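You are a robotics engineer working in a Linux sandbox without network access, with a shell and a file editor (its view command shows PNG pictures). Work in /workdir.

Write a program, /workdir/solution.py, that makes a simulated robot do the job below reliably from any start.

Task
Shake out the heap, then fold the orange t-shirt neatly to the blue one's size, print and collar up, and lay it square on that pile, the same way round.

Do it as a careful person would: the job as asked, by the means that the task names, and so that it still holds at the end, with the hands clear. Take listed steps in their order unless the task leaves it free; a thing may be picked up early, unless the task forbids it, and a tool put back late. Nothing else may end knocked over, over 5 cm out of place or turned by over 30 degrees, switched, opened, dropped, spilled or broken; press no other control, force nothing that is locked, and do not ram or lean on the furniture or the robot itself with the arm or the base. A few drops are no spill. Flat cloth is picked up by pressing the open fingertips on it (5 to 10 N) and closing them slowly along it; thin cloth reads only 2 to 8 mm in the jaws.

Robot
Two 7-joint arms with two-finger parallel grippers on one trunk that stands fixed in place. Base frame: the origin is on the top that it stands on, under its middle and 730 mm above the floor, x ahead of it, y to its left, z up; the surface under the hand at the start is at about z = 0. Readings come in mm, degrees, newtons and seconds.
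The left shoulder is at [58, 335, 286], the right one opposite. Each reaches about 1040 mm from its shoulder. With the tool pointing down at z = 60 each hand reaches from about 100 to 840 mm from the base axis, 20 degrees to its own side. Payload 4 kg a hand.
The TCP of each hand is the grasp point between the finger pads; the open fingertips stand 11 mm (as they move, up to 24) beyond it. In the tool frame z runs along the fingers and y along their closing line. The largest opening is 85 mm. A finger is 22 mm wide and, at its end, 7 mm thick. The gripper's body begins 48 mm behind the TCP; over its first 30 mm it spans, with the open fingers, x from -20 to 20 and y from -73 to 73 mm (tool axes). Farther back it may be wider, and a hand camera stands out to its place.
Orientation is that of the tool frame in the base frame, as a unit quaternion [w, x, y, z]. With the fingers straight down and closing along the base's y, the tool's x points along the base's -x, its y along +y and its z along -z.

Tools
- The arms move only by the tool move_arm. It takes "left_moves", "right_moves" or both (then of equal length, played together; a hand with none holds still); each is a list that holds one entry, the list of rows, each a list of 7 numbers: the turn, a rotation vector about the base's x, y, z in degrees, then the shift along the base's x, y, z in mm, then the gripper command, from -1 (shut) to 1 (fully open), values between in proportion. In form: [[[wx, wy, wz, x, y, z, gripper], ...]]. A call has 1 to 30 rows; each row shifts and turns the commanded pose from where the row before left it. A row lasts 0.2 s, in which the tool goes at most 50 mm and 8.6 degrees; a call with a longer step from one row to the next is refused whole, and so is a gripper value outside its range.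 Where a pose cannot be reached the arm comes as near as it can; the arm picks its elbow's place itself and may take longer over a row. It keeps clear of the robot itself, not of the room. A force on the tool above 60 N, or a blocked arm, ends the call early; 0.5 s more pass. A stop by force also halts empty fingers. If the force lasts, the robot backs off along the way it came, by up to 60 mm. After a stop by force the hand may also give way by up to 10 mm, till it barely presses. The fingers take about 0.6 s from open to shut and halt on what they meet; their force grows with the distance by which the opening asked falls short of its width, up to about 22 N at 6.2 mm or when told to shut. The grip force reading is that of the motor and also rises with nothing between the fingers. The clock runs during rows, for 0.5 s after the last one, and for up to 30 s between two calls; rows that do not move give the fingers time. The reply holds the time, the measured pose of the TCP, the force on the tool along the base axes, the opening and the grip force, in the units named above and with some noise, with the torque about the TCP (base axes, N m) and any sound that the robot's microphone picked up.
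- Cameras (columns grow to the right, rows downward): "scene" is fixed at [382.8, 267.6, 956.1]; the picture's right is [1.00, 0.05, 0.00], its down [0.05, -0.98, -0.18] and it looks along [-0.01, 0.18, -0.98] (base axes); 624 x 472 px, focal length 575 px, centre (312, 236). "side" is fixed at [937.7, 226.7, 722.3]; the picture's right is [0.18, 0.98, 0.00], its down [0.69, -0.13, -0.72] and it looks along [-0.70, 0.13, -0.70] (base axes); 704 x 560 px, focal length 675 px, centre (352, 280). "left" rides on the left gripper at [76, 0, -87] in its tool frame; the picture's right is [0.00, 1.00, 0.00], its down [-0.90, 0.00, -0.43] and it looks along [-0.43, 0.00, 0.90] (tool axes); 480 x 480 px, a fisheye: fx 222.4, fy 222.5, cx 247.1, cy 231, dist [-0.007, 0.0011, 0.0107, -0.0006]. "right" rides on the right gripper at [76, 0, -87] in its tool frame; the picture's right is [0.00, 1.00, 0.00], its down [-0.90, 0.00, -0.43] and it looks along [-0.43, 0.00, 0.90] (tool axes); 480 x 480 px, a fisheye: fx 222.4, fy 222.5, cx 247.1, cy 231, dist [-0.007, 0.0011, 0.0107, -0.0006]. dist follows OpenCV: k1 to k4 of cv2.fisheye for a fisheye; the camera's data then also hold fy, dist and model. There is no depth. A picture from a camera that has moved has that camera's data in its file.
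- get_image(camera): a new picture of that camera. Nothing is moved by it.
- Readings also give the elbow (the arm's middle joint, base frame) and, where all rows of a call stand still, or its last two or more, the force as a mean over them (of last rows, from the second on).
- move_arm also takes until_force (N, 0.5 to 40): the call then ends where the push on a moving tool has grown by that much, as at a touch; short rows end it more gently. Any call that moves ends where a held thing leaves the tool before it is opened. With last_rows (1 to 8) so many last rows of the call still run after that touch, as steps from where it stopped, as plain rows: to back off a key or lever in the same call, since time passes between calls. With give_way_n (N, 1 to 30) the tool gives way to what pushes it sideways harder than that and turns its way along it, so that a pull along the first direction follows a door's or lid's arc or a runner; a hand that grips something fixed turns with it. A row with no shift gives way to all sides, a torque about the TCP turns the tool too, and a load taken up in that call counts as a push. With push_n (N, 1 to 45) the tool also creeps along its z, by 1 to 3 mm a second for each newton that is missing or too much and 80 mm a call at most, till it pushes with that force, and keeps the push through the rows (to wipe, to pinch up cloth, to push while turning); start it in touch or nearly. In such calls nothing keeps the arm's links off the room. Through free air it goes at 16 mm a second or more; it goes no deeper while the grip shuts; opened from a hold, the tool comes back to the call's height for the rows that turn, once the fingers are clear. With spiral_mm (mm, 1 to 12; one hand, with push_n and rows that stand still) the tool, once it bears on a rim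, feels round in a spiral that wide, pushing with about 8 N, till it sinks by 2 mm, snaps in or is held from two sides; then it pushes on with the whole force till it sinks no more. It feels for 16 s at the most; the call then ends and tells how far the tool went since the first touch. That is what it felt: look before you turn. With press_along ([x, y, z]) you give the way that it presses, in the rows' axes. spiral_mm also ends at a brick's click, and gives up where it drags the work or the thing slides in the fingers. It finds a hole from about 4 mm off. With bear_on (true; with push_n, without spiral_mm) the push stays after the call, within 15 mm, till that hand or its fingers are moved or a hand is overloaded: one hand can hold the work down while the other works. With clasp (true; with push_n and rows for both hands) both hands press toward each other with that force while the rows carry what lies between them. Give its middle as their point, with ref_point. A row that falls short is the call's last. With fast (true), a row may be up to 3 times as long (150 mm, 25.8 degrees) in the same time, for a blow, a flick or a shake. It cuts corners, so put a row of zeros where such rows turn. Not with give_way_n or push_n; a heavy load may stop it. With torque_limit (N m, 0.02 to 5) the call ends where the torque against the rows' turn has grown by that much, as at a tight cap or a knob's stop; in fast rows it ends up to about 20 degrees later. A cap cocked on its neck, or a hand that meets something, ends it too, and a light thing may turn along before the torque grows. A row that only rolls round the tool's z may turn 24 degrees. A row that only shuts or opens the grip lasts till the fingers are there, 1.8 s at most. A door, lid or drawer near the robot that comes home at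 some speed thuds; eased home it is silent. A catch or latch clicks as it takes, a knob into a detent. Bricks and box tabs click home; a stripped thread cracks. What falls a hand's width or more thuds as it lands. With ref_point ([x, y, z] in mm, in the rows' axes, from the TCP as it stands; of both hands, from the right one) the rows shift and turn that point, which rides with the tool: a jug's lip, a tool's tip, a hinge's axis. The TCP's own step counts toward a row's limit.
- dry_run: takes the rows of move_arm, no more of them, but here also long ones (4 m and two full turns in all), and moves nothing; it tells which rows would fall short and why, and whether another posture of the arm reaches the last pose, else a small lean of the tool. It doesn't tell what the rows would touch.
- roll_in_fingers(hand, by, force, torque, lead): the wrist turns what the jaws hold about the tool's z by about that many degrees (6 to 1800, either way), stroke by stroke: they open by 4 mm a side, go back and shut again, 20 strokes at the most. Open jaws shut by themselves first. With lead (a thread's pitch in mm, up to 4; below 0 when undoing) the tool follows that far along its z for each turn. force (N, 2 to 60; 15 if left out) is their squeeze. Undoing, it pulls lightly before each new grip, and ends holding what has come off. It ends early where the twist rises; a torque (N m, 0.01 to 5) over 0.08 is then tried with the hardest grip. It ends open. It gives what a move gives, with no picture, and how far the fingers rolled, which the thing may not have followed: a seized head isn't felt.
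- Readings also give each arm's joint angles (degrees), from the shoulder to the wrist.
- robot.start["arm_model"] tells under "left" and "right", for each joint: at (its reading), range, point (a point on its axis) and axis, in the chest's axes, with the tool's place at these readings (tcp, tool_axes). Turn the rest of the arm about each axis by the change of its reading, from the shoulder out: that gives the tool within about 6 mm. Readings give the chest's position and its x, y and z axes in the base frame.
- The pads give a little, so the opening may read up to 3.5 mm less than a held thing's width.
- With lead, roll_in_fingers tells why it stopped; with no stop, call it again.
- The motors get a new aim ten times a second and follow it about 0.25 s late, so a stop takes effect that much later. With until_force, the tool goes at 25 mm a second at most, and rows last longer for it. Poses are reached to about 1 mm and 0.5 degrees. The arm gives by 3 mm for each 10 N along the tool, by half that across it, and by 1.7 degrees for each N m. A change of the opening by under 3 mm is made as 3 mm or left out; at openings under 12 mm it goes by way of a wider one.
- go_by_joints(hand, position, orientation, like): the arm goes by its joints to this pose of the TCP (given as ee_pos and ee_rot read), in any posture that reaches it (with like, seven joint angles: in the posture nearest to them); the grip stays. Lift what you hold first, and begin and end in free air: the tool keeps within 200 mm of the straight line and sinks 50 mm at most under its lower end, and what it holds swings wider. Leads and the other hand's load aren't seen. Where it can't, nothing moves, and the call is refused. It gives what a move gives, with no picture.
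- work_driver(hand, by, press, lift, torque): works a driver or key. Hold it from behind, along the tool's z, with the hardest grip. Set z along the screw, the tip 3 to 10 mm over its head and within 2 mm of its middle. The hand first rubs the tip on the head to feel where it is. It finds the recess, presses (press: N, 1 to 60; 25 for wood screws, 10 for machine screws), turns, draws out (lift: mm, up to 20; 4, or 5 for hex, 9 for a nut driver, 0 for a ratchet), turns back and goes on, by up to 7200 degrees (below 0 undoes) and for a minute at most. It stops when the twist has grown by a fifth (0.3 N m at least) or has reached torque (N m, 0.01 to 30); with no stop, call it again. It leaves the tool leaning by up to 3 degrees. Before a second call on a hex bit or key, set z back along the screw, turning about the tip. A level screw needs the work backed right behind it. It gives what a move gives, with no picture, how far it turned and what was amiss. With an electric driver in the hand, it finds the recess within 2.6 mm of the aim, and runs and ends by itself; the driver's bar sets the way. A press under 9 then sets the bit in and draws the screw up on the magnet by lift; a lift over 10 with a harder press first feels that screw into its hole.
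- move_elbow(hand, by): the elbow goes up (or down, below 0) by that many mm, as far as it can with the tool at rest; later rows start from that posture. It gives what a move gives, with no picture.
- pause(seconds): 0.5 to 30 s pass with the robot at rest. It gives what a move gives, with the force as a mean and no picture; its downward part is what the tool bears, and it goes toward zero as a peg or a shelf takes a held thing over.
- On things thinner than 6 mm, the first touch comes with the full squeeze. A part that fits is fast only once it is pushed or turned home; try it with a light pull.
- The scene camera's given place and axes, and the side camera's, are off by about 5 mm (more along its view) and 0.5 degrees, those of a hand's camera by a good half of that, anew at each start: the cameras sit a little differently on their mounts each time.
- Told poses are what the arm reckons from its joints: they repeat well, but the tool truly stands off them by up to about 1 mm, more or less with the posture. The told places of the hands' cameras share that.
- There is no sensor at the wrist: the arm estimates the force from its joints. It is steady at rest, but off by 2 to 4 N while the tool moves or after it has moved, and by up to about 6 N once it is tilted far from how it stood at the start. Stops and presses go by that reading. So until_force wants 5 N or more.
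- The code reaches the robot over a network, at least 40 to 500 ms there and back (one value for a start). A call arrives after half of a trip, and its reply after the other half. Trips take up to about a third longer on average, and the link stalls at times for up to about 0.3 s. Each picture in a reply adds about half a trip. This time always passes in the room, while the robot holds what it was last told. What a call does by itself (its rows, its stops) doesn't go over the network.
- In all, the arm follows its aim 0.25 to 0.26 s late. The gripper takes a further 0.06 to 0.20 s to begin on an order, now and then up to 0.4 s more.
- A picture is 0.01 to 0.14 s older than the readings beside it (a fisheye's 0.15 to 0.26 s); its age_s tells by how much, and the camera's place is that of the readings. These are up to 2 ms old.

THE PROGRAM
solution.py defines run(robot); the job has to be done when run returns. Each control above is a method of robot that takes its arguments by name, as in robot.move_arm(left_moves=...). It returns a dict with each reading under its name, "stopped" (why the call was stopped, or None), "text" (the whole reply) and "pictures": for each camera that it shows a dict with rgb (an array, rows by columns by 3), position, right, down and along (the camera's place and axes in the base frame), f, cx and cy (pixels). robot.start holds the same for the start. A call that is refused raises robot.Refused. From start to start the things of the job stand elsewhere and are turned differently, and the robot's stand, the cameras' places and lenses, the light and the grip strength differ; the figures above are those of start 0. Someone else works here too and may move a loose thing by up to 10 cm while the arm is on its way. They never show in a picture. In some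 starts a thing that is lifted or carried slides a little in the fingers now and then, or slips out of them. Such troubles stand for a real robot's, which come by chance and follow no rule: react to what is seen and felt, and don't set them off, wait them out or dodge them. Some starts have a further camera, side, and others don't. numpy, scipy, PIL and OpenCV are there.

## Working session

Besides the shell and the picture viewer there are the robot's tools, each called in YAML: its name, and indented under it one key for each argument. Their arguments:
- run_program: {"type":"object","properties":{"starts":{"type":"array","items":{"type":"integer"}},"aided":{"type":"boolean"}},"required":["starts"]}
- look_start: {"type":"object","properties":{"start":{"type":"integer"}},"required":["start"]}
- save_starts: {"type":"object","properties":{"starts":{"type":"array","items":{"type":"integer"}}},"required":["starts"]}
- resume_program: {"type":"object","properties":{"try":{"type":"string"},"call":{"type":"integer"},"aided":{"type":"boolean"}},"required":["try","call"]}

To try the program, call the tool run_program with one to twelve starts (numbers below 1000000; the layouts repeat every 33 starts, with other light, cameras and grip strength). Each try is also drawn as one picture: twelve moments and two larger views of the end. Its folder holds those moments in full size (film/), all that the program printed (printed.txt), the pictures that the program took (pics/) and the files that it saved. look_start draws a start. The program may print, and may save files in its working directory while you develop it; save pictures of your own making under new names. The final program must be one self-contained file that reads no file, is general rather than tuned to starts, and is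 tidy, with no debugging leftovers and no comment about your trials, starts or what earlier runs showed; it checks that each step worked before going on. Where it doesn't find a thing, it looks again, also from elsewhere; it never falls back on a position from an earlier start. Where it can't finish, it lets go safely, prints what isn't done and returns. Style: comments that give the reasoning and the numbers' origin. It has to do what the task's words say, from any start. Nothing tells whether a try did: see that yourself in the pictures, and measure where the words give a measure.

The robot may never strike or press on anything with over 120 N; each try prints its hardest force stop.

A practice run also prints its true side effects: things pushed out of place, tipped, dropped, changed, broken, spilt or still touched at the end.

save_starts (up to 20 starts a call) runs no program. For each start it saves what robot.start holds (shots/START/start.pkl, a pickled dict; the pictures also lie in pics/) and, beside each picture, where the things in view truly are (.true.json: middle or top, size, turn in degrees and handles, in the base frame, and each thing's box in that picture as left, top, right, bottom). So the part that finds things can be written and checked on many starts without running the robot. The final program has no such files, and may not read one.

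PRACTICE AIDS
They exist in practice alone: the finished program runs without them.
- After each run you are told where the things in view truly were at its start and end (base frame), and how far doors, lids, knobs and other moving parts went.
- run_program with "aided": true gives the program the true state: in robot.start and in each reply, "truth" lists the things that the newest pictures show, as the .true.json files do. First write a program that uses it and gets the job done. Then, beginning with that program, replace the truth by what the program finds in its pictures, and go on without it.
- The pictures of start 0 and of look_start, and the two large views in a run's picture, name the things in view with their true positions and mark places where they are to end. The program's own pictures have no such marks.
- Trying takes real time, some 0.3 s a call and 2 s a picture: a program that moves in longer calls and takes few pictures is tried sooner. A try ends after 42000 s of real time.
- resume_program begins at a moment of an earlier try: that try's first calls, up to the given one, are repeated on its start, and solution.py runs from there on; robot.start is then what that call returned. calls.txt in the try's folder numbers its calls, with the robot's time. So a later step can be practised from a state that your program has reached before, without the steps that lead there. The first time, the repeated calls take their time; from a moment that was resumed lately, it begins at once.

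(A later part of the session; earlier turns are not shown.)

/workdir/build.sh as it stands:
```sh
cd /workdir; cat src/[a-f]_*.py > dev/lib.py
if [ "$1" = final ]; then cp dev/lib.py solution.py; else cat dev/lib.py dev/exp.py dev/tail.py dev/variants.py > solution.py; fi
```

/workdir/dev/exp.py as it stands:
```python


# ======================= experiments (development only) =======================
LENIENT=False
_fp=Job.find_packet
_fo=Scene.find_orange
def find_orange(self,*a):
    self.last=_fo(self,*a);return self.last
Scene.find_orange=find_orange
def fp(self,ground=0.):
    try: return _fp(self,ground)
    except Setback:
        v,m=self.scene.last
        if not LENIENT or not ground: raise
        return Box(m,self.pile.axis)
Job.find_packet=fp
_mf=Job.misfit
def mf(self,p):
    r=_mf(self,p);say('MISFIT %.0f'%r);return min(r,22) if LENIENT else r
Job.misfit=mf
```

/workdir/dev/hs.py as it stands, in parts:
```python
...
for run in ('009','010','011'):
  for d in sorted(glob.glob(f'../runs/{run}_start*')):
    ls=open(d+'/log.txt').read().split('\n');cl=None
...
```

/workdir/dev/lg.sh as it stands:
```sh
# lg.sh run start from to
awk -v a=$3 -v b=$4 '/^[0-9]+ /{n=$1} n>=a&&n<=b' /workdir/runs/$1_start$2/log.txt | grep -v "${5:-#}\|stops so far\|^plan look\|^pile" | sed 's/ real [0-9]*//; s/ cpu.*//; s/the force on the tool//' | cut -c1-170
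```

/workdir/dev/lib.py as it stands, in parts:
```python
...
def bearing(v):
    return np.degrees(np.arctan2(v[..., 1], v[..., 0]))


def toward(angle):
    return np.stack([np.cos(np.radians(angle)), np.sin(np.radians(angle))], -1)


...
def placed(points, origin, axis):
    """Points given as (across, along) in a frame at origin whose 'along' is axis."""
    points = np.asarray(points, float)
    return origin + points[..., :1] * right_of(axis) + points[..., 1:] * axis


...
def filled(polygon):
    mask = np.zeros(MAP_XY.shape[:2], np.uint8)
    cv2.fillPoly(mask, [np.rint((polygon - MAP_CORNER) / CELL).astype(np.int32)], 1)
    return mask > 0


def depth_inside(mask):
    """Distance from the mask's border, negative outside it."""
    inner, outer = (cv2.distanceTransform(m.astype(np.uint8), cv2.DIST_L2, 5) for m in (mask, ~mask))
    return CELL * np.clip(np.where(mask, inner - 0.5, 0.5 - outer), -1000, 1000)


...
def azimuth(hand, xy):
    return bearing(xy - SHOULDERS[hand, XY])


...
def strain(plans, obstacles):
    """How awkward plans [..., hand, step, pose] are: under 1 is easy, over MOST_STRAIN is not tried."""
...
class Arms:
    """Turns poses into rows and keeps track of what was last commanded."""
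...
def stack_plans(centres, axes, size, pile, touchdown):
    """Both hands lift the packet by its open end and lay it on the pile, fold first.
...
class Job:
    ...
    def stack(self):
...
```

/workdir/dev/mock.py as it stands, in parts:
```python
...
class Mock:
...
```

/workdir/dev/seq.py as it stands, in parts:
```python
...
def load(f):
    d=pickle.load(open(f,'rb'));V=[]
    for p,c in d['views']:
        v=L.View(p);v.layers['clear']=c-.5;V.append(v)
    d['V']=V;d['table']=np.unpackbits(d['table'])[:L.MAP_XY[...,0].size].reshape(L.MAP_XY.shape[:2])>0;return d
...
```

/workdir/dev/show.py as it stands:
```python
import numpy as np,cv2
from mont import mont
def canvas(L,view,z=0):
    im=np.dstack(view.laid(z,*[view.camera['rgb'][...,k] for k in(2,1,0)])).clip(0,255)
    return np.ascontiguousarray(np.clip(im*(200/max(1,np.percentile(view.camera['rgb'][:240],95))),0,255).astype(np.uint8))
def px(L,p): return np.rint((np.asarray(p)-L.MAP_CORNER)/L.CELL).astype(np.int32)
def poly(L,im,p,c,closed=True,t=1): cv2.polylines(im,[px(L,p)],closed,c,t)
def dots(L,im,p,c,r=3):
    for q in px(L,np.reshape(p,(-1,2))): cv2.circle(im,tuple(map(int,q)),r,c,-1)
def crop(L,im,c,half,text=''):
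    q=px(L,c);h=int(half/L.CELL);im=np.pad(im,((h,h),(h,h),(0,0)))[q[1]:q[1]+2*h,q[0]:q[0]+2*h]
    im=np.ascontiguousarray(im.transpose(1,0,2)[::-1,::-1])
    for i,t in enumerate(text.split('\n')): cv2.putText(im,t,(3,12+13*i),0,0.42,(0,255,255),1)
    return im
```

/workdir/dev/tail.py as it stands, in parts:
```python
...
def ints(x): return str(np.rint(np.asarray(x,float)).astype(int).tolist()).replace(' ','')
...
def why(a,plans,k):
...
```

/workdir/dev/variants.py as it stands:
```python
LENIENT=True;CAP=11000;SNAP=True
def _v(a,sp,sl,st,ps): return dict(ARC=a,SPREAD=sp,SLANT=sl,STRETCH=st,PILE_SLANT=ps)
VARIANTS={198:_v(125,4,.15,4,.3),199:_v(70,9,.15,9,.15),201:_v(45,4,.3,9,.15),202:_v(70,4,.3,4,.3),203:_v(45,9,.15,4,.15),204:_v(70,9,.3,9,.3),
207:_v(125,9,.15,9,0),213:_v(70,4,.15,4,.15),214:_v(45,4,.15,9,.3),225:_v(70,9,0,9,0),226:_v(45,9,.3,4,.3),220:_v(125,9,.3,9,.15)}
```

View /workdir/dev/m.png

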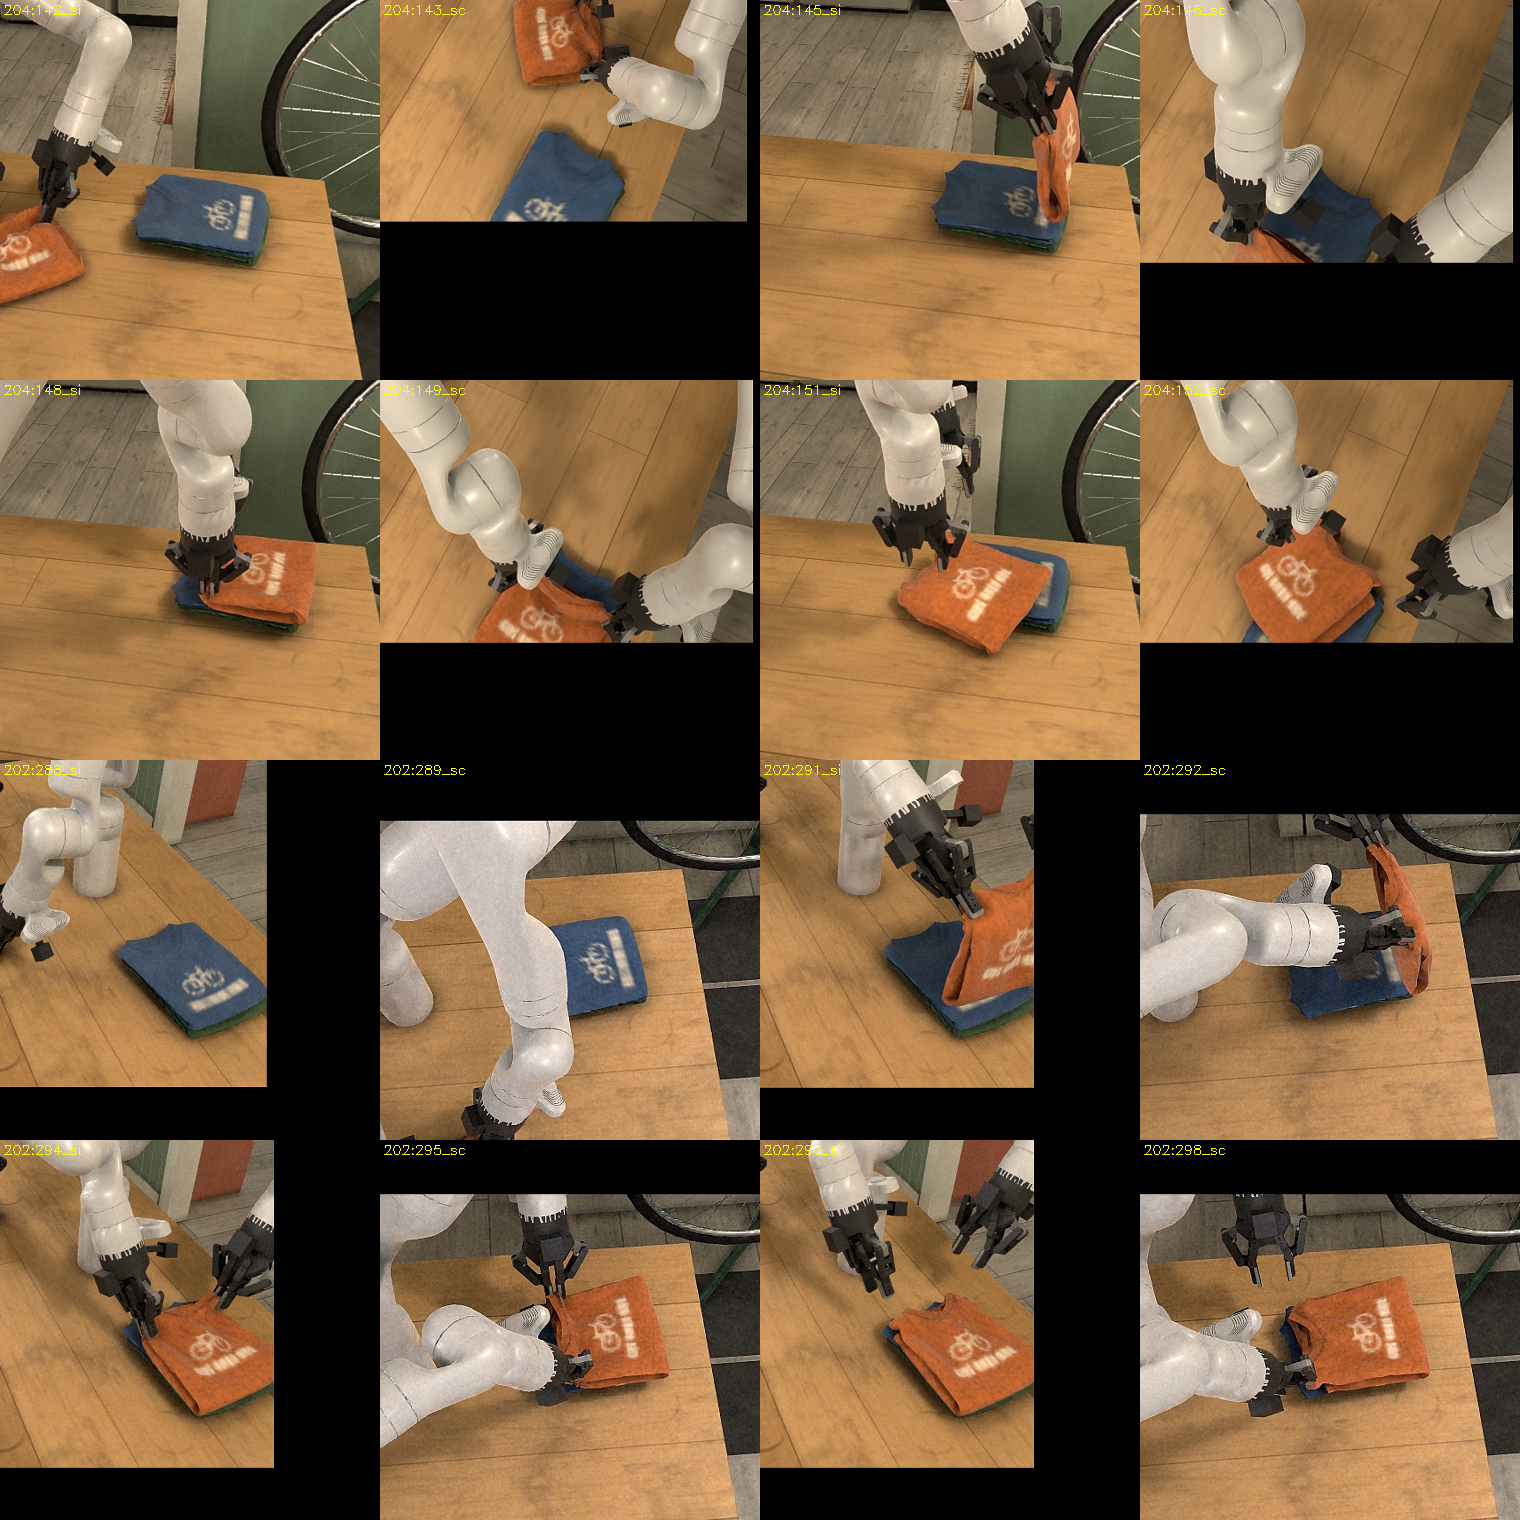

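```bash
cd /workdir/dev; export OMP_NUM_THREADS=1; cat > bl.py <<'E'
# bl.py run start... : when the blue shirt moved
import sys,glob,pickle,numpy as np
for s in sys.argv[2:]:
    last=None;out=[]
    for f in sorted(glob.glob(f'../runs/{sys.argv[1]}_start{s}/look_*.pkl')):
        B=pickle.load(open(f,'rb'))['B']
        if not B: continue
        c=np.r_[B['centre'][:2],B['yaw']]
        if last is None or np.abs(c-last).max()>=2: out.append(f[-7:-4]+str(np.rint(c).astype(int).tolist()).replace(' ',''));last=c
    print(s,*out)
E
python bl.py 012 198 199 201 202 203 204 207 213 214 220 225 226; cd ..; for s in 214 203; do grep -h "^plan\|^cloth\|^box" runs/012_start$s/log.txt | cut -c1-110 | head -30; done
```

```text
198 002[277,468,133]
199 002[283,642,136]
201 002[356,478,109]
202 002[258,571,142]
203 002[508,177,76] 038[515,180,73] 059[514,180,71]
204 002[628,-257,38]
207 002[624,192,95]
213 002[579,-203,50]
214 002[582,212,76] 025[581,215,65] 038[589,222,57]
220 002[285,554,128]
225 002[377,584,152]
226 002[164,519,106] 041[163,515,98] 228[163,517,101]
cloth 8 overlap 0.191 flat False up True [600,78] -137 hems 0
plan trail_out [0,6,5] 0/-25
plan trail_plan [0,4] 0/0
cloth 16 overlap 0.237 flat False up True [449,359] -71 hems 0
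plan trail_out [0,0,0] 0/0
plan trail_plan [0,3] 0/0
cloth 25 overlap 0.319 flat False up False [529,274] -144 hems 0
plan spread [0] 0/0
plan spread [0,11] 0/0
cloth 38 overlap 0.613 flat False up False [756,81] 179 hems 0
plan spread [0,0,0] 0/0
plan spread [0,42] 0/0
cloth 53 overlap 0.864 flat False up False [635,-119] 158 hems 1
plan lay_by_hem [1,0] 0/5
cloth 64 overlap 0.889 flat True up False [649,-101] 155 hems 1
plan fold_side [2] 0/0
plan fold_side [2] 0/0
box 81 [462,-4] 153 [186,422] out 15 full 0.98
plan fold [1] 5/5
box 92 [606,-78] -31 [185,209] out 4 full 0.97
plan stack - NO132
plan slide_packet [1,0] 0/15
box 102 [405,-47] 107 [184,211] out 4 full 0.97
plan stack [0,2] 3/-1
box 123 [595,219] 151 [190,215] out 5 full 0.97
cloth 9 overlap 0.194 flat False up True [577,0] -118 hems 0
plan trail_out [0,0,4] 0/-27
plan trail_plan [0,10] 0/0
cloth 17 overlap 0.313 flat False up True [481,237] -173 hems 0
plan trail_out [0,0,0] 0/0
plan trail_plan [0,17] 0/0
cloth 26 overlap 0.351 flat False up False [479,320] -116 hems 0
plan spread [0] 0/0
plan spread [0,1] 0/0
cloth 38 overlap 0.691 flat False up False [392,-183] 67 hems 2
plan lay_by_hem [0,59] 2/14
cloth 48 overlap 0.914 flat True up True [345,-110] 1 hems 1
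plan lay_by_hem [1,2] 0/8
cloth 59 overlap 0.945 flat True up False [610,-158] 162 hems 1
plan make_room [1,21] 1/2
plan make_room [1,13] 1/1
plan fold_side [2] 1/1
plan fold_side [1] 0/5
plan fold_side [1] 0/5
box 99 [386,-93] 166 [191,432] out 4 full 0.96
plan make_room [1,32] 1/6
box 105 [413,-85] 157 [192,430] out 4 full 0.96
plan fold [5] 4/4
box 116 [553,-144] -20 [195,214] out 4 full 0.96
plan stack - NO97
plan slide_packet [0,0] 0/13
box 126 [461,-113] -166 [195,214] out 3 full 0.96
plan stack [0,6] 6/2
box 151 [517,177] 163 [198,219] out 3 full 0.96
```

```bash
cd /workdir; grep -h "^plan\|^cloth\|^box\|SETB" runs/012_start226/log.txt | cut -c1-110 | head -70; tail -1 runs/012_start226/log.txt | cut -c 300-900
```

```text
cloth 8 overlap 0.190 flat False up True [354,337] 49 hems 0
plan trail_out [0,0,11] 1/-28
plan trail_plan [0,29] 0/0
cloth 16 overlap 0.341 flat False up True [246,37] 58 hems 0
plan spread [0] 0/0
plan spread [0,0] 0/0
cloth 27 overlap 0.618 flat False up False [85,289] 17 hems 0
plan spread [0,0,0] 0/0
plan spread [0,0] 0/1
cloth 41 overlap 0.694 flat False up False [514,262] 160 hems 1
plan lay_by_hem [1,17] 4/50
cloth 52 overlap 0.925 flat True up True [571,355] -141 hems 1
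plan make_room [0,14] 1/4
cloth 60 overlap 0.940 flat True up True [505,297] -148 hems 1
plan make_room [0,29] 1/2
cloth 68 overlap 0.943 flat True up True [496,281] -150 hems 1
plan lay_by_hem [0,9] 3/31
cloth 80 overlap 0.934 flat True up False [210,34] 58 hems 1
plan fold_side [2] 0/0
plan make_room [1,82] 1/4
plan fold_side [2] 7/7
box 103 [365,144] 57 [179,433] out 6 full 0.98
plan make_room [1,491] 6/54
box 110 [356,160] 123 [182,432] out 5 full 0.97
plan make_room [1,206] 5/39
box 116 [343,171] 162 [182,431] out 6 full 0.98
plan make_room [3,6] 0/30
box 123 [321,191] -148 [180,400] out 9 full 0.98
plan make_room [0,26] 1/7
box 129 [317,165] -131 [179,403] out 8 full 0.98
plan fold [3] 5/5
box 140 [432,289] 48 [183,207] out 4 full 0.96
SETBACK the arms have no room for the next step
plan stack - NO201
plan slide_packet [1,0] 0/52
box 149 [397,141] 120 [182,210] out 5 full 0.95
SETBACK the arms have no room for the next step
plan stack - NO20
plan slide_packet [0,0] 0/41
box 158 [397,141] 120 [182,210] out 5 full 0.95
SETBACK the arms have no room for the next step
plan stack - NO20
plan slide_packet [0,0] 0/41
box 167 [397,141] 120 [182,210] out 5 full 0.95
SETBACK the arms have no room for the next step
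plan stack - NO20
plan slide_packet [0,0] 0/41
box 176 [397,141] 120 [183,209] out 5 full 0.95
SETBACK the arms have no room for the next step
plan stack - NO20
plan slide_packet [0,0] 0/42
SETBACK the hands have no room to take the folded shirt
cloth 186 overlap 0.253 flat False up True [393,17] 120 hems 0
plan trail_out [0,0,0] 0/-31
plan trail_plan [0,10] 0/0
cloth 194 overlap 0.254 flat False up False [305,407] -35 hems 0
plan trail_out [0,0,0] 0/0
plan trail_plan [0,10] 0/0
cloth 203 overlap 0.536 flat False up False [235,364] -63 hems 0
plan spread [0] 0/0
plan spread [0,2] 0/1
cloth 215 overlap 0.710 flat False up False [196,536] -59 hems 0
plan spread [0,0,0] 0/0
plan spread [0,47] 0/2
cloth 228 overlap 0.697 flat False up False [525,292] 160 hems 1
plan lay_by_hem [3,28] 3/54
cloth 238 overlap 0.920 flat True up True [607,366] -141 hems 1
plan make_room [0,77] 1/5
cloth 245 overlap 0.924 flat True up True [477,266] -144 hems 1
plan lay_by_hem [0,21] 2/37
0.7, 'neck': [467.0, 431.0, 2.0]} {'name': 'folded blue t-shirt', 'centre': [162.0, 516.0, 31.0], 'size': [189.0, 229.0, 21.0], 'yaw': 100.0, 'tilt': 0, 'foot_top_z': [21.0, 42.0]}
```

```bash
cd /workdir/dev; export OMP_NUM_THREADS=1; cat seq.py | head -30; python seq.py 012 5 380 214 | tail -3; cd ..; sh dev/lg.sh 012 214 8 38 '#'
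```

```text
import sys,pickle,glob,numpy as np,lib as L
from show import *
def load(f):
    d=pickle.load(open(f,'rb'));V=[]
    for p,c in d['views']:
        v=L.View(p);v.layers['clear']=c-.5;V.append(v)
    d['V']=V;d['table']=np.unpackbits(d['table'])[:L.MAP_XY[...,0].size].reshape(L.MAP_XY.shape[:2])>0;return d
def tile(f,half=320,z=5,k=0):
    d=load(f);T=d['T'];im=canvas(L,d['V'][k],z)
    if T:
        for p,c in zip(T['own_corners']+[T['neck']],[(255,0,0),(255,255,0),(0,255,0),(0,255,255),(255,255,255)]):dots(L,im,p[:2],c,3 if half>250 else 1)
        c=T['centre'][:2]
    else:
        m=L.agreed(d['V'],'orange',5,d['table']);c=L.MAP_XY[m].mean(0) if m.any() else L.MIDDLE
    return crop(L,im,c,half,f.split('start')[1].replace('/look_',':')[:-4]+' t%d'%d['t']+(' %.2f'%T['lies_open'] if T else '')),T
if __name__=='__main__':
    run,cols,h=sys.argv[1],int(sys.argv[2]),int(sys.argv[3]);ims=[]
    for s in sys.argv[4:]:
        row=[];last=None
        for f in sorted(glob.glob(f'../runs/{run}_start{s}/look_*.pkl'))[2:]:
            im,T=tile(f);q=np.array(T['own_corners']) if T else np.random.rand(1)*1e5
            if last is not None and np.abs(q-last).max()>12:row.append(im)
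            last=q
        ims+=row+[im*0]*(-len(row)%cols)
    mont(ims,'m.png',cols,h)
9 pinch.touch_down [9] t 13.1 | [565,90] z70.7 F[0,0,-2] w44.6 | [399,-490] z383.6 F[0,1,0] w44.6 
10 pinch.touch_down [10] t 15.8 | [566,90] z25.8 F[-2,0,6] w45.4 | [399,-490] z383.6 F[0,1,0] w44.6 
11 trail_out.pinch [6] t 17.7 | [586,89] z27.7 F[-3,1,3] w4.3 | [399,-490] z383.6 F[0,1,0] w44.6 
plan trail_plan [0,4] 0/0
12 trail_out.carry [13] t 22.3 | [290,-39] z563.0 F[0,2,-3] w4.0 | [399,-490] z383.4 F[0,1,0] w44.6 
13 shake.carry [6] t 25.7 | [290,-39] z562.9 F[-1,1,-1] w3.6 | [399,-490] z383.6 F[0,1,0] w44.6 
14 trail_out.carry [18] t 30.8 | [497,390] z43.7 F[0,1,-1] w3.6 | [399,-490] z383.5 F[0,1,0] w44.6 
15 trail_out.look [8] t 34.0 | [497,389] z44.1 F[0,1,-1] w3.6 | [291,-20] z402.3 F[0,1,-1] w44.6 
cloth 16 overlap 0.237 flat False up True [449,359] -71 hems 0
17 spread_heap.let_go [8] t 38.0 | [497,391] z182.9 F[-1,0,-1] w44.6 | [290,-19] z414.2 F[1,0,0] w44.6 
plan trail_out [0,0,0] 0/0
18 pinch.touch_down [11] t 41.8 | [396,87] z69.9 F[0,0,-2] w44.6 | [399,-490] z384.0 F[-2,1,0] w44.6 
19 pinch.touch_down [10] t 44.5 | [398,88] z24.3 F[0,2,6] w45.4 | [399,-490] z383.9 F[-2,2,0] w44.6 
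20 trail_out.pinch [6] t 46.5 | [402,106] z28.1 F[-2,-2,6] w4.3 | [399,-490] z383.9 F[-2,2,-1] w44.6 
plan trail_plan [0,3] 0/0
21 trail_out.carry [11] t 51.1 | [295,-43] z561.5 F[-2,0,-1] w4.0 | [399,-490] z383.9 F[-2,2,-1] w44.6 
22 shake.carry [6] t 54.6 | [294,-43] z561.9 F[-2,0,-3] w4.0 | [399,-490] z383.9 F[-2,2,-1] w44.6 
23 trail_out.carry [18] t 59.7 | [493,389] z43.7 F[-1,0,-1] w4.0 | [399,-490] z383.8 F[-2,2,0] w44.6 
24 trail_out.look [8] t 62.8 | [493,388] z43.7 F[-1,0,-1] w4.0 | [292,-23] z402.2 F[1,1,-2] w44.6 
cloth 25 overlap 0.319 flat False up False [529,274] -144 hems 0
plan spread [0] 0/0
plan spread [0,11] 0/0
26 pinch.touch_down [11] t 69.1 | [492,389] z42.7 F[-1,1,-1] w4.0 | [352,63] z70.0 F[0,-2,0] w44.6 
27 pinch.touch_down [10] t 71.9 | [492,389] z42.8 F[-1,0,-1] w4.0 | [352,64] z23.3 F[0,1,2] w44.6 
28 lay_out.pinch [6] t 73.8 | [492,389] z42.8 F[-1,0,-1] w4.0 | [366,76] z26.0 F[-2,0,4] w3.6 
29 lay_out.carry [13] t 78.0 | [235,-32] z438.4 F[0,0,-1] w4.0 | [481,-261] z439.6 F[0,2,0] w3.6 
30 lay_out.stretch [19] t 81.8 | [190,10] z438.2 F[2,-1,-1] w4.0 | [527,-301] z439.6 F[-2,5,-1] w3.6 stopped in row 15 (left hand):  changed by as much as was asked; the 
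31 lay_out.stretch [1] t 82.7 | [194,7] z438.7 F[1,0,-2] w4.0 | [523,-298] z439.2 F[-3,4,-1] w3.6 
32 shake.carry [6] t 85.3 | [194,8] z438.2 F[2,-2,-2] w4.0 | [522,-297] z438.2 F[-1,5,-2] w3.6 
33 lay_out.carry [19] t 89.9 | [404,228] z45.5 F[0,-3,-1] w4.0 | [730,-76] z44.9 F[-3,4,1] w3.6 
34 lay_out.release [8] t 93.0 | [413,240] z134.8 F[-2,0,-1] w44.6 | [738,-70] z133.0 F[-1,1,0] w44.6 
35 find_orange.look [8] t 96.7 | [389,-2] z403.2 F[-1,2,1] w44.6 | [314,-196] z388.7 F[2,2,-2] w44.6 
36 settle.go_by_joints right[15,-13,0,105,0,76,10] t 100.1 | [389,-2] z403.1 F[-1,2,1] w44.6 | [313,-194] z388.5 F[2,2,0] w44.6 
cloth 38 overlap 0.613 flat False up False [756,81] 179 hems 0
plan spread [0,0,0] 0/0
plan spread [0,42] 0/0
```

View /workdir/dev/m.png

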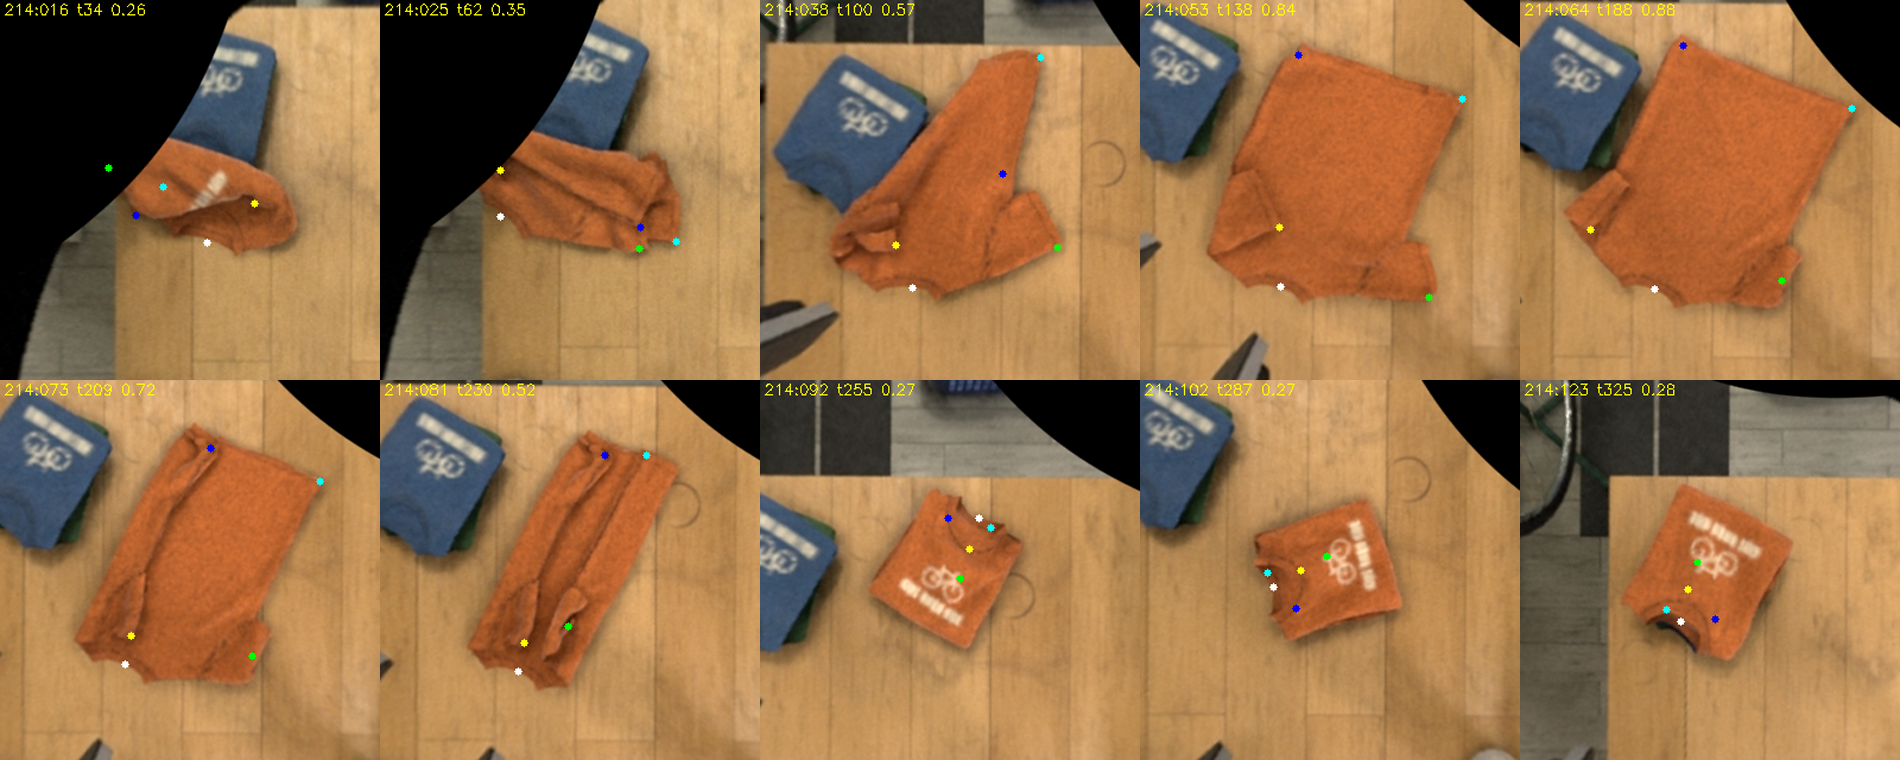

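```bash
cd /workdir/dev; export OMP_NUM_THREADS=1; cat > bl.py <<'E'
# bl.py run... : when the blue shirt moved, and in which step
import sys,glob,pickle,re,numpy as np
for run in sys.argv[1:]:
  for d in sorted(glob.glob(f'../runs/{run}_start*')):
    plans=[];n=0
    for l in open(d+'/log.txt'):
        if re.match(r'\d+ ',l): n=int(l.split()[0])
        if l.startswith('plan ') and 'look' not in l and 'NO' not in l: plans.append((n,l.split()[1]))
    last=first=None;out=[];pn=0
    for f in sorted(glob.glob(d+'/look_*.pkl')):
        B=pickle.load(open(f,'rb'))['B'];n=int(f[-7:-4])
        if not B: continue
        c=np.r_[B['centre'][:2],B['yaw']]
        if first is None: first=c
        if last is not None and np.abs(c-last).max()>=3: out.append('%d:%s'%(n,'+'.join(dict.fromkeys(p for k,p in plans if pn<=k<n)))+str(np.rint(c-last).astype(int).tolist()).replace(' ',''))
        last=c;pn=n
    if out: print(d[8:],*out)
E
python bl.py 008 009 010 011 012
```

```text
008_start16 28:lay_by_hem[6,3,-1]
008_start17 170:[-1,3,0]
008_start19 161:[3,0,0] 175:do_tow[13,37,-36] 194:[11,-29,-4]
008_start21 138:lay_by_hem[5,6,-1]
008_start23 148:do_slide[-11,30,5]
009_start0 183:[-10,16,-1] 205:[-23,21,2] 229:[-13,17,-2]
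009_start20 116:[11,23,3] 140:[11,31,-5] 198:[-1,38,4]
009_start5 112:tow_off[3,22,3]
010_start135 126:[-1,3,1]
010_start136 135:[-7,5,5]
010_start151 138:[5,4,2]
010_start152 144:[2,15,-3]
010_start158 124:[-2,3,1]
011_start137 42:lay_by_hem[2,3,-1]
011_start156 77:spread[7,-8,3] 115:lay_by_hem[12,-9,1]
012_start203 38:lay_by_hem[7,3,-3]
012_start214 25:trail_out+trail_plan+spread[-1,3,-11] 38:spread[8,7,-8]
012_start226 41:lay_by_hem[-1,-4,-8] 228:lay_by_hem[0,2,3]
```

```bash
cd /workdir/dev; cat mk.sh; sed -n 1,200p mock.py; ls
```

```text
cd /workdir/dev; OMP_NUM_THREADS=1 python3 mock.py "$1" > /tmp/mock.out 2>&1; sed 's/, -[0-9]*,/,/' /tmp/mock.out | sort -n | uniq -c | cut -c7-190
"""Offline stand-in: no physics, only checks rows and renders a scripted cloth."""
import sys,os,pickle,json,time,numpy as np,cv2,importlib.util
from scipy.spatial.transform import Rotation as R
sys.path.insert(0,'/workdir/dev')
spec=importlib.util.spec_from_file_location('L','/workdir/solution.py');L=importlib.util.module_from_spec(spec);spec.loader.exec_module(L)
def layout(s):
    d=pickle.load(open(f'/workdir/shots/{s}/start.pkl','rb'));t={}
    for c in d['pictures']:
        for x in json.load(open(f'/workdir/shots/{s}/pics/000_{c}.true.json'))['things']: t[x['name']]=x
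    hd=-45 if s in(6,8,10,15,19,24) else 0 if s in(5,7,9,14,16,18,20,21,32) else 45
    votes=0
    for h in L.HANDS:
        v=L.View(d['pictures'][h]);w,sc=v.laid(0,v.layers['wood'],np.asarray(v.camera['rgb'])[...,0]);votes=votes|((w>0)&(sc>70))
    w=L.main_patch(L.opened(votes>0,30),L.length(L.MAP_XY-L.MIDDLE)<400);q=L.local(L.MAP_XY[w],0,L.toward(hd))
    return d,t,hd,q[:,0].min(),q[:,0].max(),q[:,1].max()
class Mock:
    class Refused(Exception):pass
    def __init__(s,n,up):
        d,t,hd,a,b,u=layout(n);s.d=d;s.up=up;s.t=0
        b=415+50*round((b-417)/50);a=b-800;s.board=L.placed([(b+5,u-1200),(b+350,u-1200),(b+350,u+50),(b+5,u+50)],0,L.toward(hd));s.table=L.placed([(a,u-1200),(b,u-1200),(b,u),(a,u)],0,L.toward(hd));s.dim=(hd,int(a),int(b),int(u))
        B=t['folded blue t-shirt'];s.B=(np.array(B['centre'][:2]),L.toward(B['yaw']+90))
        O=t['orange t-shirt'];c=np.array(O['centre'][:2]);s.cloth=L.hull(np.vstack([c+85*L.toward(np.arange(0,360,40)),np.array(O['own_corners'])[:,:2]]));s.print=None
        s.p=[np.array(d[h+'_ee_pos']) for h in L.HANDS];s.R=[R.from_quat(np.roll(d[h+'_ee_rot'],-1)) for h in L.HANDS];s.w=[85,85]
        s.hd=[L.azimuth(k,s.p[k][:2])+(2*k-1)*d[h+'_joint angles'][6] for k,h in enumerate(L.HANDS)]
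        s.state='heap';s.grab={};s.hist=[];s.trace=[];s.start={**d,**s.reading()}
    def tip(s,k): return s.p[k]+s.R[k].apply([0,0,24.3])
    def reading(s):
        r={'time':round(s.t,1),'stopped':None,'text':''}
        for k,h in enumerate(L.HANDS):
            s.hd[k]+=L.wrap(L.bearing(s.R[k].apply([1,0,0]))-s.hd[k])
            r.update({h+'_ee_pos':s.p[k].round(1).tolist(),h+'_ee_rot':np.roll(s.R[k].as_quat(),1).tolist(),h+'_opening':max(s.w[k],4),h+'_gripper_force':0,h+'_ft_force':[0,0,7*(s.tip(k)[2]<8+42*(np.abs(L.local(s.tip(k)[:2],*s.B))<(100,120)).all())],
              h+'_joint angles':[0,0,0,0,0,0,(s.hd[k]-L.azimuth(k,s.p[k][:2]))*(2*k-1)],h+'_elbow':L.raised_elbow(k,s.p[k]-s.R[k].apply([0,0,309.5])).tolist()})
        return r
    def pause(s,seconds): s.t+=seconds;return s.reading()
    def go_by_joints(s,**k): raise s.Refused()
    def move_arm(s,left_moves,right_moves,fast=False,**o):
        assert len(left_moves[0])==len(right_moves[0])<=30
        for rows in zip(left_moves[0],right_moves[0]):
            for k,r in enumerate(rows):
                assert np.linalg.norm(r[:3])<=8.6*(3 if fast else 1) and np.linalg.norm(r[3:6])<=50*(3 if fast else 1) and -1<=r[6]<=1,r
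                s.p[k]=s.p[k]+r[3:6];s.R[k]=R.from_rotvec(r[:3],degrees=True)*s.R[k];s.w[k]=(r[6]+1)*42.5
                if s.w[k]==0 and k not in s.grab:s.grab[k]=s.tip(k)
            s.t+=.2;h0=list(s.hd);s.reading()
            if s.state in('packet','flat'):
                on=[k for k in(0,1) if k in s.grab and s.state=='packet' or s.w[k]>80 and s.tip(k)[2]<20]
                if on and len(s.grab)<2:
                    k=on[0];c0=s.hist[-1][k][:2];mv=lambda q:L.placed(L.local(q,c0,L.toward(h0[k])),s.tip(k)[:2],L.toward(s.hd[k]));s.cloth=mv(s.cloth);s.o,s.a=mv(s.o),mv(s.o+s.a)-mv(s.o)
                    if s.print is not None:s.print=mv(s.print)
                    if len(s.cloth)==len(L.SHIRT):s.cloth=L.placed(L.SHIRT,s.o,s.a)
            s.hist.append([s.tip(0),s.tip(1)])
            if s.grab and all(s.w[k]>0 for k in s.grab):s.drop();s.grab={}
        s.t+=.8
        if s.state=='heap' and s.grab and len(s.hist)>9:
            k=list(s.grab)[0]
            if s.tip(k)[2]<25 and s.hist[-8][k][2]>100:
                s.cloth=L.placed([(-20,0),(20,0),(70,-330),(0,-480),(-70,-330)],s.tip(k)[:2],L.unit((s.tip(k)-s.hist[-8][k])[:2]));s.state='cone';s.trace.append(s.cloth)
        return s.reading()
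    def drop(s):
        ks=list(s.grab);now=np.mean([s.hist[-2][k] for k in ks],0)[:2];way=L.unit(now-np.mean([s.hist[-7][k] for k in ks],0)[:2]);bar=np.array([(-60,-12),(60,-12),(60,12),(-60,12)])
        if s.state=='cone' and len(ks)==1: s.state='heap';return
        if s.state=='packet' and len(ks)==1:
            if not s.up:
                mv=lambda q:q-2*((q-now)@way)[...,None]*way;s.cloth=mv(s.cloth);s.o=mv(s.o);s.up=True;s.print=L.placed(bar+(0,240),s.o,s.a)
            s.trace.append(s.cloth);return
        if s.state=='cone':
            s.o,s.a=now-way*310,way;sh=L.SHIRT.copy();sh[:,1]=sh[:,1].clip(0,325);s.cloth=L.placed(sh,s.o,s.a);s.state='spread'
        elif s.state=='packet': s.cloth=L.placed([(-93,75),(93,75),(93,-147),(-93,-147)],now,way);s.o,s.a=now-way*355,way;s.up=True
        elif len(ks)==2 and max(h[0][2] for h in s.hist[-20:])>250:
            e0=(s.grab[0]-s.grab[1])[:2]@L.right_of(s.a);s.o,s.a=now+way*30,-way;e1=(s.tip(0)-s.tip(1))[:2]@L.right_of(s.a)
            s.up^=bool(e0*e1<0);s.cloth=L.placed(L.SHIRT.clip((-205,0),(205,999)),s.o,s.a);s.state='flat'
        else:
            m=(now+np.mean([s.grab[k] for k in ks],0)[:2])/2+5*way;q=L.local(L.resampled(s.cloth,4),m,way);q[:,1]=q[:,1].clip(0,None);s.cloth=L.placed(q,m,way)
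            if abs(way@s.a)>.7:
                s.state='packet';s.cloth=L.placed([(-93,0),(93,0),(93,222),(-93,222)],m,way)
                if way@s.a<0: s.a=way;s.o=m-way*205;s.up=not s.up
        s.print=L.placed(bar+(0,240),s.o,s.a) if s.up and s.state!='spread' else None;s.trace.append(s.cloth)
    def get_image(s,camera):
        if camera not in L.HANDS: raise s.Refused()
        k=L.HANDS.index(camera);p=dict(s.d['pictures'][camera]);Q=s.R[k];s.t+=.3
        p.update(position=s.p[k]+Q.apply([76,0,-87]),right=Q.apply([0,1,0]),down=Q.apply([-.9026,0,-.4305]),along=Q.apply([-.4305,0,.9026]))
        im=np.full((480,480,3),(100,98,88),np.uint8);v=L.View.__new__(L.View);v.camera=p
        box=np.array([(-1,-1),(1,-1),(1,1),(-1,1)]);z=54 if L.length(s.cloth.mean(0)-s.B[0])<60 else 4
        for poly,h,c in((s.table,0,(170,128,80)),(L.placed(box*(90,110),*s.B),36,(55,75,95)),(L.placed(box*(60,12)-(0,80),*s.B),40,(200,190,170)),(s.cloth,z,(165,88,45)),(s.print,z,(200,170,130)),(s.board,131,(190,200,200))):
            if poly is not None:
                q=L.resampled(poly,5);cv2.fillPoly(im,[np.rint(v.project(np.c_[q,np.full(len(q),h)])[0]*8).astype(np.int32)],c,cv2.LINE_8,3)
        p['rgb']=im;return {'pictures':{camera:p},'stopped':None,'text':''}
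def stop(*a): raise L.Halt()
def one(n):
    from mont import mont
    d=f'/tmp/mock/000_start{n}';os.makedirs(d,exist_ok=True);os.chdir(d);os.system('rm -f *')
    m=Mock(n%33,n>=33);t=time.time();L.TIME_LIMIT=260;L.Job.let_go=stop;L.run(m)
    im=np.full((330,330,3),255,np.uint8);px=lambda q:np.rint(np.c_[165-q[:,1]/4.5,270-q[:,0]/4.5]).astype(np.int32)
    cv2.fillPoly(im,[px(m.table)],(190,220,235));cv2.fillPoly(im,[px(L.placed(np.array([(-1,-1),(1,-1),(1,1),(-1,1)])*(94,114),*m.B))],(200,100,0))
    cv2.fillPoly(im,[px(m.board)],(255,220,200))
    for b in((60,330),(60,-330),(0,0)):cv2.circle(im,tuple(map(int,px(np.array([b]))[0])),10,(0,0,0),-1)
    for q,c in zip(m.trace,[(0,160,0),(200,0,200)]+[(0,0,255)]*9):cv2.polylines(im,[px(q)],True,c)
    cv2.putText(im,str(n),(3,15),0,.5,(0,0,0));cv2.imwrite('plan.png',im)
    cs=[l.split()[1][:5]+(l.split()[2] if l.split()[1] in('stack','fold') else '')+':'+l.split()[3]+('*' if l.split()[1][:4]=='fold' and l.split()[2][1:2] in('2','3') else '') for l in open('log.txt') if l.startswith('plan') and ('NO' in l or l.split()[1][:4]!='look' and (float(l.split('/')[-1])>6 or 'make_' in l or 'stack' in l or 'slide' in l))][:12]+['OK' if 'RESULT' in open('log.txt').read() else 'FAIL']
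    print(n,m.dim,'t%.0f cpu%.0f'%(m.t,time.time()-t),*cs,*[l for l in open('log.txt') if 'Error' in l],flush=True)
if __name__=='__main__':
    from multiprocessing import Pool
    ns=eval(sys.argv[1]);Pool(2,maxtasksperchild=1).map(one,ns,1)
    from mont import mont
    mont([cv2.imread(f'/tmp/mock/000_start{n}/plan.png') for n in ns][:36],'/workdir/dev/m.png',6,280)
base0.py
base1.py
base2.py
bl.py
cache.py
cache_006.pkl
cache_007.pkl
cache_008.pkl
cr.py
cuffs.py
e1.py
e2.py
ed.py
exp.py
exp2.py
exp_008.py
fin.py
fit.py
flats.py
geo.py
hs.pkl
hs.py
hs2.py
kin.py
lay.py
layouts.pkl
lg.sh
lib.py
looks.py
m.png
m1.png
mk.sh
mock.py
mont.py
o1.png
o1.py
o2.py
o3.py
o4.py
ov0.png
ov1.png
overview.py
p1.py
pick.py
pk.py
prof.py
res.py
res2.py
seq.py
show.py
sn.py
sn2.py
src_006
src_007
src_008
src_009
src_010
src_011
src_012
st.py
t1.py
t10.py
t11.py
t12.py
t2.py
t3.py
t4.py
t5.py
t6.py
t7.py
t8.py
t9.py
tail.py
top.py
tz.py
v8.py
v9.py
variants.py
why.py
z.py
```

```bash
cd /workdir; sh build.sh; cd dev; export OMP_NUM_THREADS=1; cat > pl.py <<'E'
# pl.py layouts : least strain of the laying part of the transfer, by the pile's turn
import sys,numpy as np,types
import mock;L=mock.L
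from multiprocessing import Pool
def setup(n,dy=0):
    m=mock.Mock(n,False);a=L.Arms(m);c,ax=m.B;ax=L.toward(L.bearing(ax)+dy)
    pile=types.SimpleNamespace(centre=c,axis=ax,size=np.array([189.,229.]))
    blue=L.filled(L.placed(np.array([(-1,-1),(1,-1),(1,1),(-1,1)])*(90,110),c,ax));board=-L.depth_inside(L.filled(m.board))
    a.obstacles=[(board-6,141),(board+95,291),(-L.depth_inside(blue)-8,36)];return a,pile
def one(n):
    o=[]
    for dy in(-10,0,10):
        a,p=setup(n,dy);P=np.array([L.stack_plans(p.centre,p.axis,np.array([186.,216.]),p,t) for t in L.TOUCHDOWNS])[...,6:,:]
        Q=np.stack([P+np.array([[f0],[f1]])[:,None]*np.eye(7)[3]*180 for f0 in(-2,-1,0,1,2) for f1 in(-2,-1,0,1,2)][::1])
        ro=np.stack([Q[...,h,:,3]-L.azimuth(h,Q[...,h,:,:2]) for h in(0,1)],-2);ok=np.abs(ro).max((-1,-2))<175
        c=np.full(ok.shape,999.);c[ok]=L.strain(Q[ok],a.obstacles);k=np.unravel_index(c.argmin(),c.shape)
        out=[];L.say=lambda *x:out.append(' '.join(x))
        if c.min()>6:
            a.aim=Q[k][:,0];a.rated=lambda p,f:(p,0);L.why(a,Q,k)
        o.append('%.0f(%.0f)%s%s'%(c.min(),c[:,0].min(),list(map(int,k[1:])),''.join(out)[6:]))
    print(n,L.ints(p.centre),'%.0f'%(L.bearing(p.axis)-10),'|',' | '.join(o),flush=True)
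if __name__=='__main__': Pool(2).map(one,eval(sys.argv[1]),1)
E
time python pl.py "list(range(33))" | sort -n
```

```text
0 [277,468] -137 | 1(2)[5, 0] | 1(2)[5, 0] | 1(2)[6, 1]
1 [283,642] -134 | 3(35)[6, 1] | 4(102)[6, 1] | 4(199)[6, 1]
2 [297,524] -116 | 2(4)[6, 1] | 2(5)[6, 1] | 2(7)[6, 1]
3 [356,478] -161 | 2(2)[6, 1] | 2(2)[6, 1] | 1(2)[6, 0]
4 [258,571] -128 | 2(4)[6, 4] | 2(6)[6, 1] | 2(10)[6, 1]
5 [508,177] 166 | 2(2)[0, 1] | 2(2)[0, 1] | 2(2)[12, 1]
6 [628,-257] 128 | 1(3)[12, 1] | 1(3)[12, 1] | 1(3)[12, 1]
7 [326,196] 166 | 3(3)[0, 3] | 2(2)[0, 1] | 2(2)[0, 1]
8 [637,-265] 132 | 1(3)[12, 1] | 1(3)[12, 1] | 1(3)[12, 1]
9 [624,192] -175 | 2(2)[6, 3] | 2(2)[6, 1] | 1(1)[6, 1]
10 [451,-195] 138 | 1(1)[12, 1] | 1(1)[12, 1] | 1(1)[12, 1]
11 [408,550] -126 | 3(18)[6, 1] | 3(49)[6, 1] | 3(94)[6, 1]
12 [215,560] -139 | 2(3)[6, 1] | 2(3)[6, 4] | 2(4)[6, 1]
13 [229,604] -122 | 2(7)[6, 1] | 3(29)[6, 1] | 3(68)[6, 1]
14 [498,231] -189 | 2(2)[0, 1] | 2(2)[12, 1] | 2(2)[6, 1]
15 [579,-203] 140 | 1(2)[12, 1] | 1(2)[12, 1] | 1(1)[12, 1]
16 [582,212] 166 | 1(1)[2, 3] | 2(2)[5, 3] | 2(2)[6, 1]
17 [316,461] -128 | 1(2)[6, 0] | 1(2)[6, 1] | 1(3)[6, 1]
18 [434,218] -176 | 2(2)[0, 1] | 2(2)[11, 1] | 2(2)[6, 1]
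19 [673,-215] 132 | 1(3)[12, 1] | 1(3)[12, 1] | 1(3)[12, 1]
20 [379,193] -187 | 2(2)[0, 1] | 2(2)[0, 1] | 2(2)[0, 1]
21 [569,221] -176 | 2(2)[6, 1] | 2(2)[5, 1] | 1(1)[5, 1]
22 [285,554] -142 | 2(3)[6, 4] | 2(3)[6, 4] | 2(4)[6, 1]
23 [325,499] -120 | 2(3)[6, 1] | 2(4)[6, 1] | 2(4)[6, 1]
24 [476,-270] 169 | 1(1)[12, 1] | 2(2)[12, 1] | 2(2)[12, 1]
25 [287,497] -135 | 1(2)[6, 0] | 2(3)[6, 0] | 2(3)[6, 1]
26 [279,525] -152 | 2(2)[6, 1] | 2(2)[6, 4] | 2(3)[6, 0]
27 [377,584] -118 | 3(86)[6, 1] | 3(157)[6, 1] | 4(222)[6, 1]
28 [164,519] -164 | 18(18)[0, 1] Rfixed 12@7.0 arms 16@3.0 | 11(11)[4, 5] Rfixed 7@6.0 | 5(5)[6, 5]
29 [290,406] -116 | 1(2)[6, 1] | 1(2)[6, 1] | 1(2)[6, 1]
30 [208,465] -130 | 2(2)[6, 1] | 1(2)[6, 1] | 1(2)[6, 1]
31 [270,473] -130 | 1(2)[6, 0] | 1(2)[6, 1] | 1(3)[6, 1]
32 [429,191] -154 | 2(2)[5, 1] | 2(2)[5, 3] | 1(1)[6, 1]
real	1m21.503s
user	2m18.464s
sys	0m8.689s
```

```bash
cd /workdir; for s in 213 225; do echo == $s; grep -h "^plan\|^cloth\|^box\|SETB\|^room\|why" runs/012_start$s/log.txt | cut -c1-110 | head -44; done; cd dev;  export OMP_NUM_THREADS=1; python seq.py 012 8 240 213 225 | tail -3
```

```text
== 213
cloth 8 overlap 0.192 flat False up True [445,-407] -160 hems 0
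plan trail_out [1,0,4] 0/-27
plan trail_plan [0,5] 0/0
cloth 16 overlap 0.351 flat False up False [450,-364] 122 hems 0
plan spread [0] 0/0
plan spread [0,0] 1/2
cloth 28 overlap 0.768 flat False up True [207,7] -32 hems 2
plan lay_by_hem [0,19] 7/35
cloth 40 overlap 0.923 flat True up False [338,-430] 98 hems 1
room: strain 29 cramped 1 key 30
   why Lobst 34@1.0
plan make_room [2,1] 0/4
room: strain 49 cramped 2 key 50
   why Lobst 57@1.0
plan make_room [2,26] 0/3
room: strain 17 cramped 0 key 17
   why Lobst 20@1.0
plan make_room [2,12] 0/2
room: strain 14 cramped 0 key 14
   why Lobst 16@1.0
plan make_room [2,12] 0/2
room: strain 14 cramped 0 key 14
   why Lobst 16@1.0
plan make_room [2,12] 0/2
room: strain 16 cramped 0 key 16
   why Lobst 19@1.0
plan make_room [2,8] 0/2
SETBACK a side does not stay folded
cloth 85 overlap 0.876 flat False up False [315,-405] 98 hems 1
room: strain 128 cramped 0 key 140
   why Llean 24@1.0 Luneven 32@1.0 arms 85@2.0
plan make_room [2,10] 0/27
cloth 93 overlap 0.774 flat False up False [205,-240] 75 hems 1
room: strain 32 cramped 0 key 33
   why Lfixed 18@1.0 arms 21@-0.7
plan make_room [1,36] 2/4
cloth 102 overlap 0.789 flat False up False [244,-197] 74 hems 3
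plan lay_by_hem [2,12] 7/37
cloth 114 overlap 0.937 flat True up False [246,-236] 61 hems 1
room: strain 18 cramped 3 key 19
   why Robst 21@1.0
plan make_room [1,1] 2/3
plan fold_side [2] 0/0
plan fold_side [2] 3/3
== 225
cloth 9 overlap 0.185 flat False up True [717,372] -148 hems 0
plan trail_out [0,0,6] 1/-26
plan trail_plan [0,2] 0/0
cloth 18 overlap 0.350 flat False up False [291,15] 58 hems 0
plan spread [0] 0/0
plan spread [0,2] 0/0
cloth 29 overlap 0.639 flat False up False [102,202] 1 hems 0
plan spread [0,0,0] 0/0
plan spread [0,0] 0/0
cloth 42 overlap 0.698 flat False up False [520,70] 141 hems 1
plan lay_by_hem [1,17] 6/18
cloth 53 overlap 0.888 flat True up True [532,206] -158 hems 1
plan lay_by_hem [0,70] 2/21
cloth 63 overlap 0.946 flat True up False [255,-63] 55 hems 1
plan fold_side [2] 0/0
room: strain 15 cramped 0 key 16
   why Robst 18@0.7
SETBACK the table has no place for the next step
cloth 75 overlap 0.726 flat False up False [560,218] -144 hems 2
plan lay_by_hem [1,55] 5/23
cloth 88 overlap 0.888 flat False up False [187,-10] 45 hems 1
plan lay_by_hem [0,0] 2/24
cloth 101 overlap 0.925 flat True up False [256,-96] 54 hems 1
plan fold_side [2] 0/0
plan fold_side [1] 1/6
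plan fold_side [1] 0/5
box 126 [378,76] 55 [168,425] out 6 full 0.98
room: strain 35 cramped 0 key 37
   why Lfixed 5@9.0 Runeven 2@1.0 Robst 15@8.0 arms 35@0.7
plan make_room [1,4] 4/16
box 132 [417,208] 4 [170,424] out 5 full 0.98
plan fold [4] 5/5
box 143 [264,198] -174 [172,212] out 5 full 0.93
SETBACK the arms have no room for the next step
plan stack - NO53
plan slide_packet [1,0] 0/14
box 152 [437,78] -180 [170,208] out 5 full 0.95
plan stack [3,0] 6/8
box 172 [368,576] -115 [181,216] out 4 full 0.94
```

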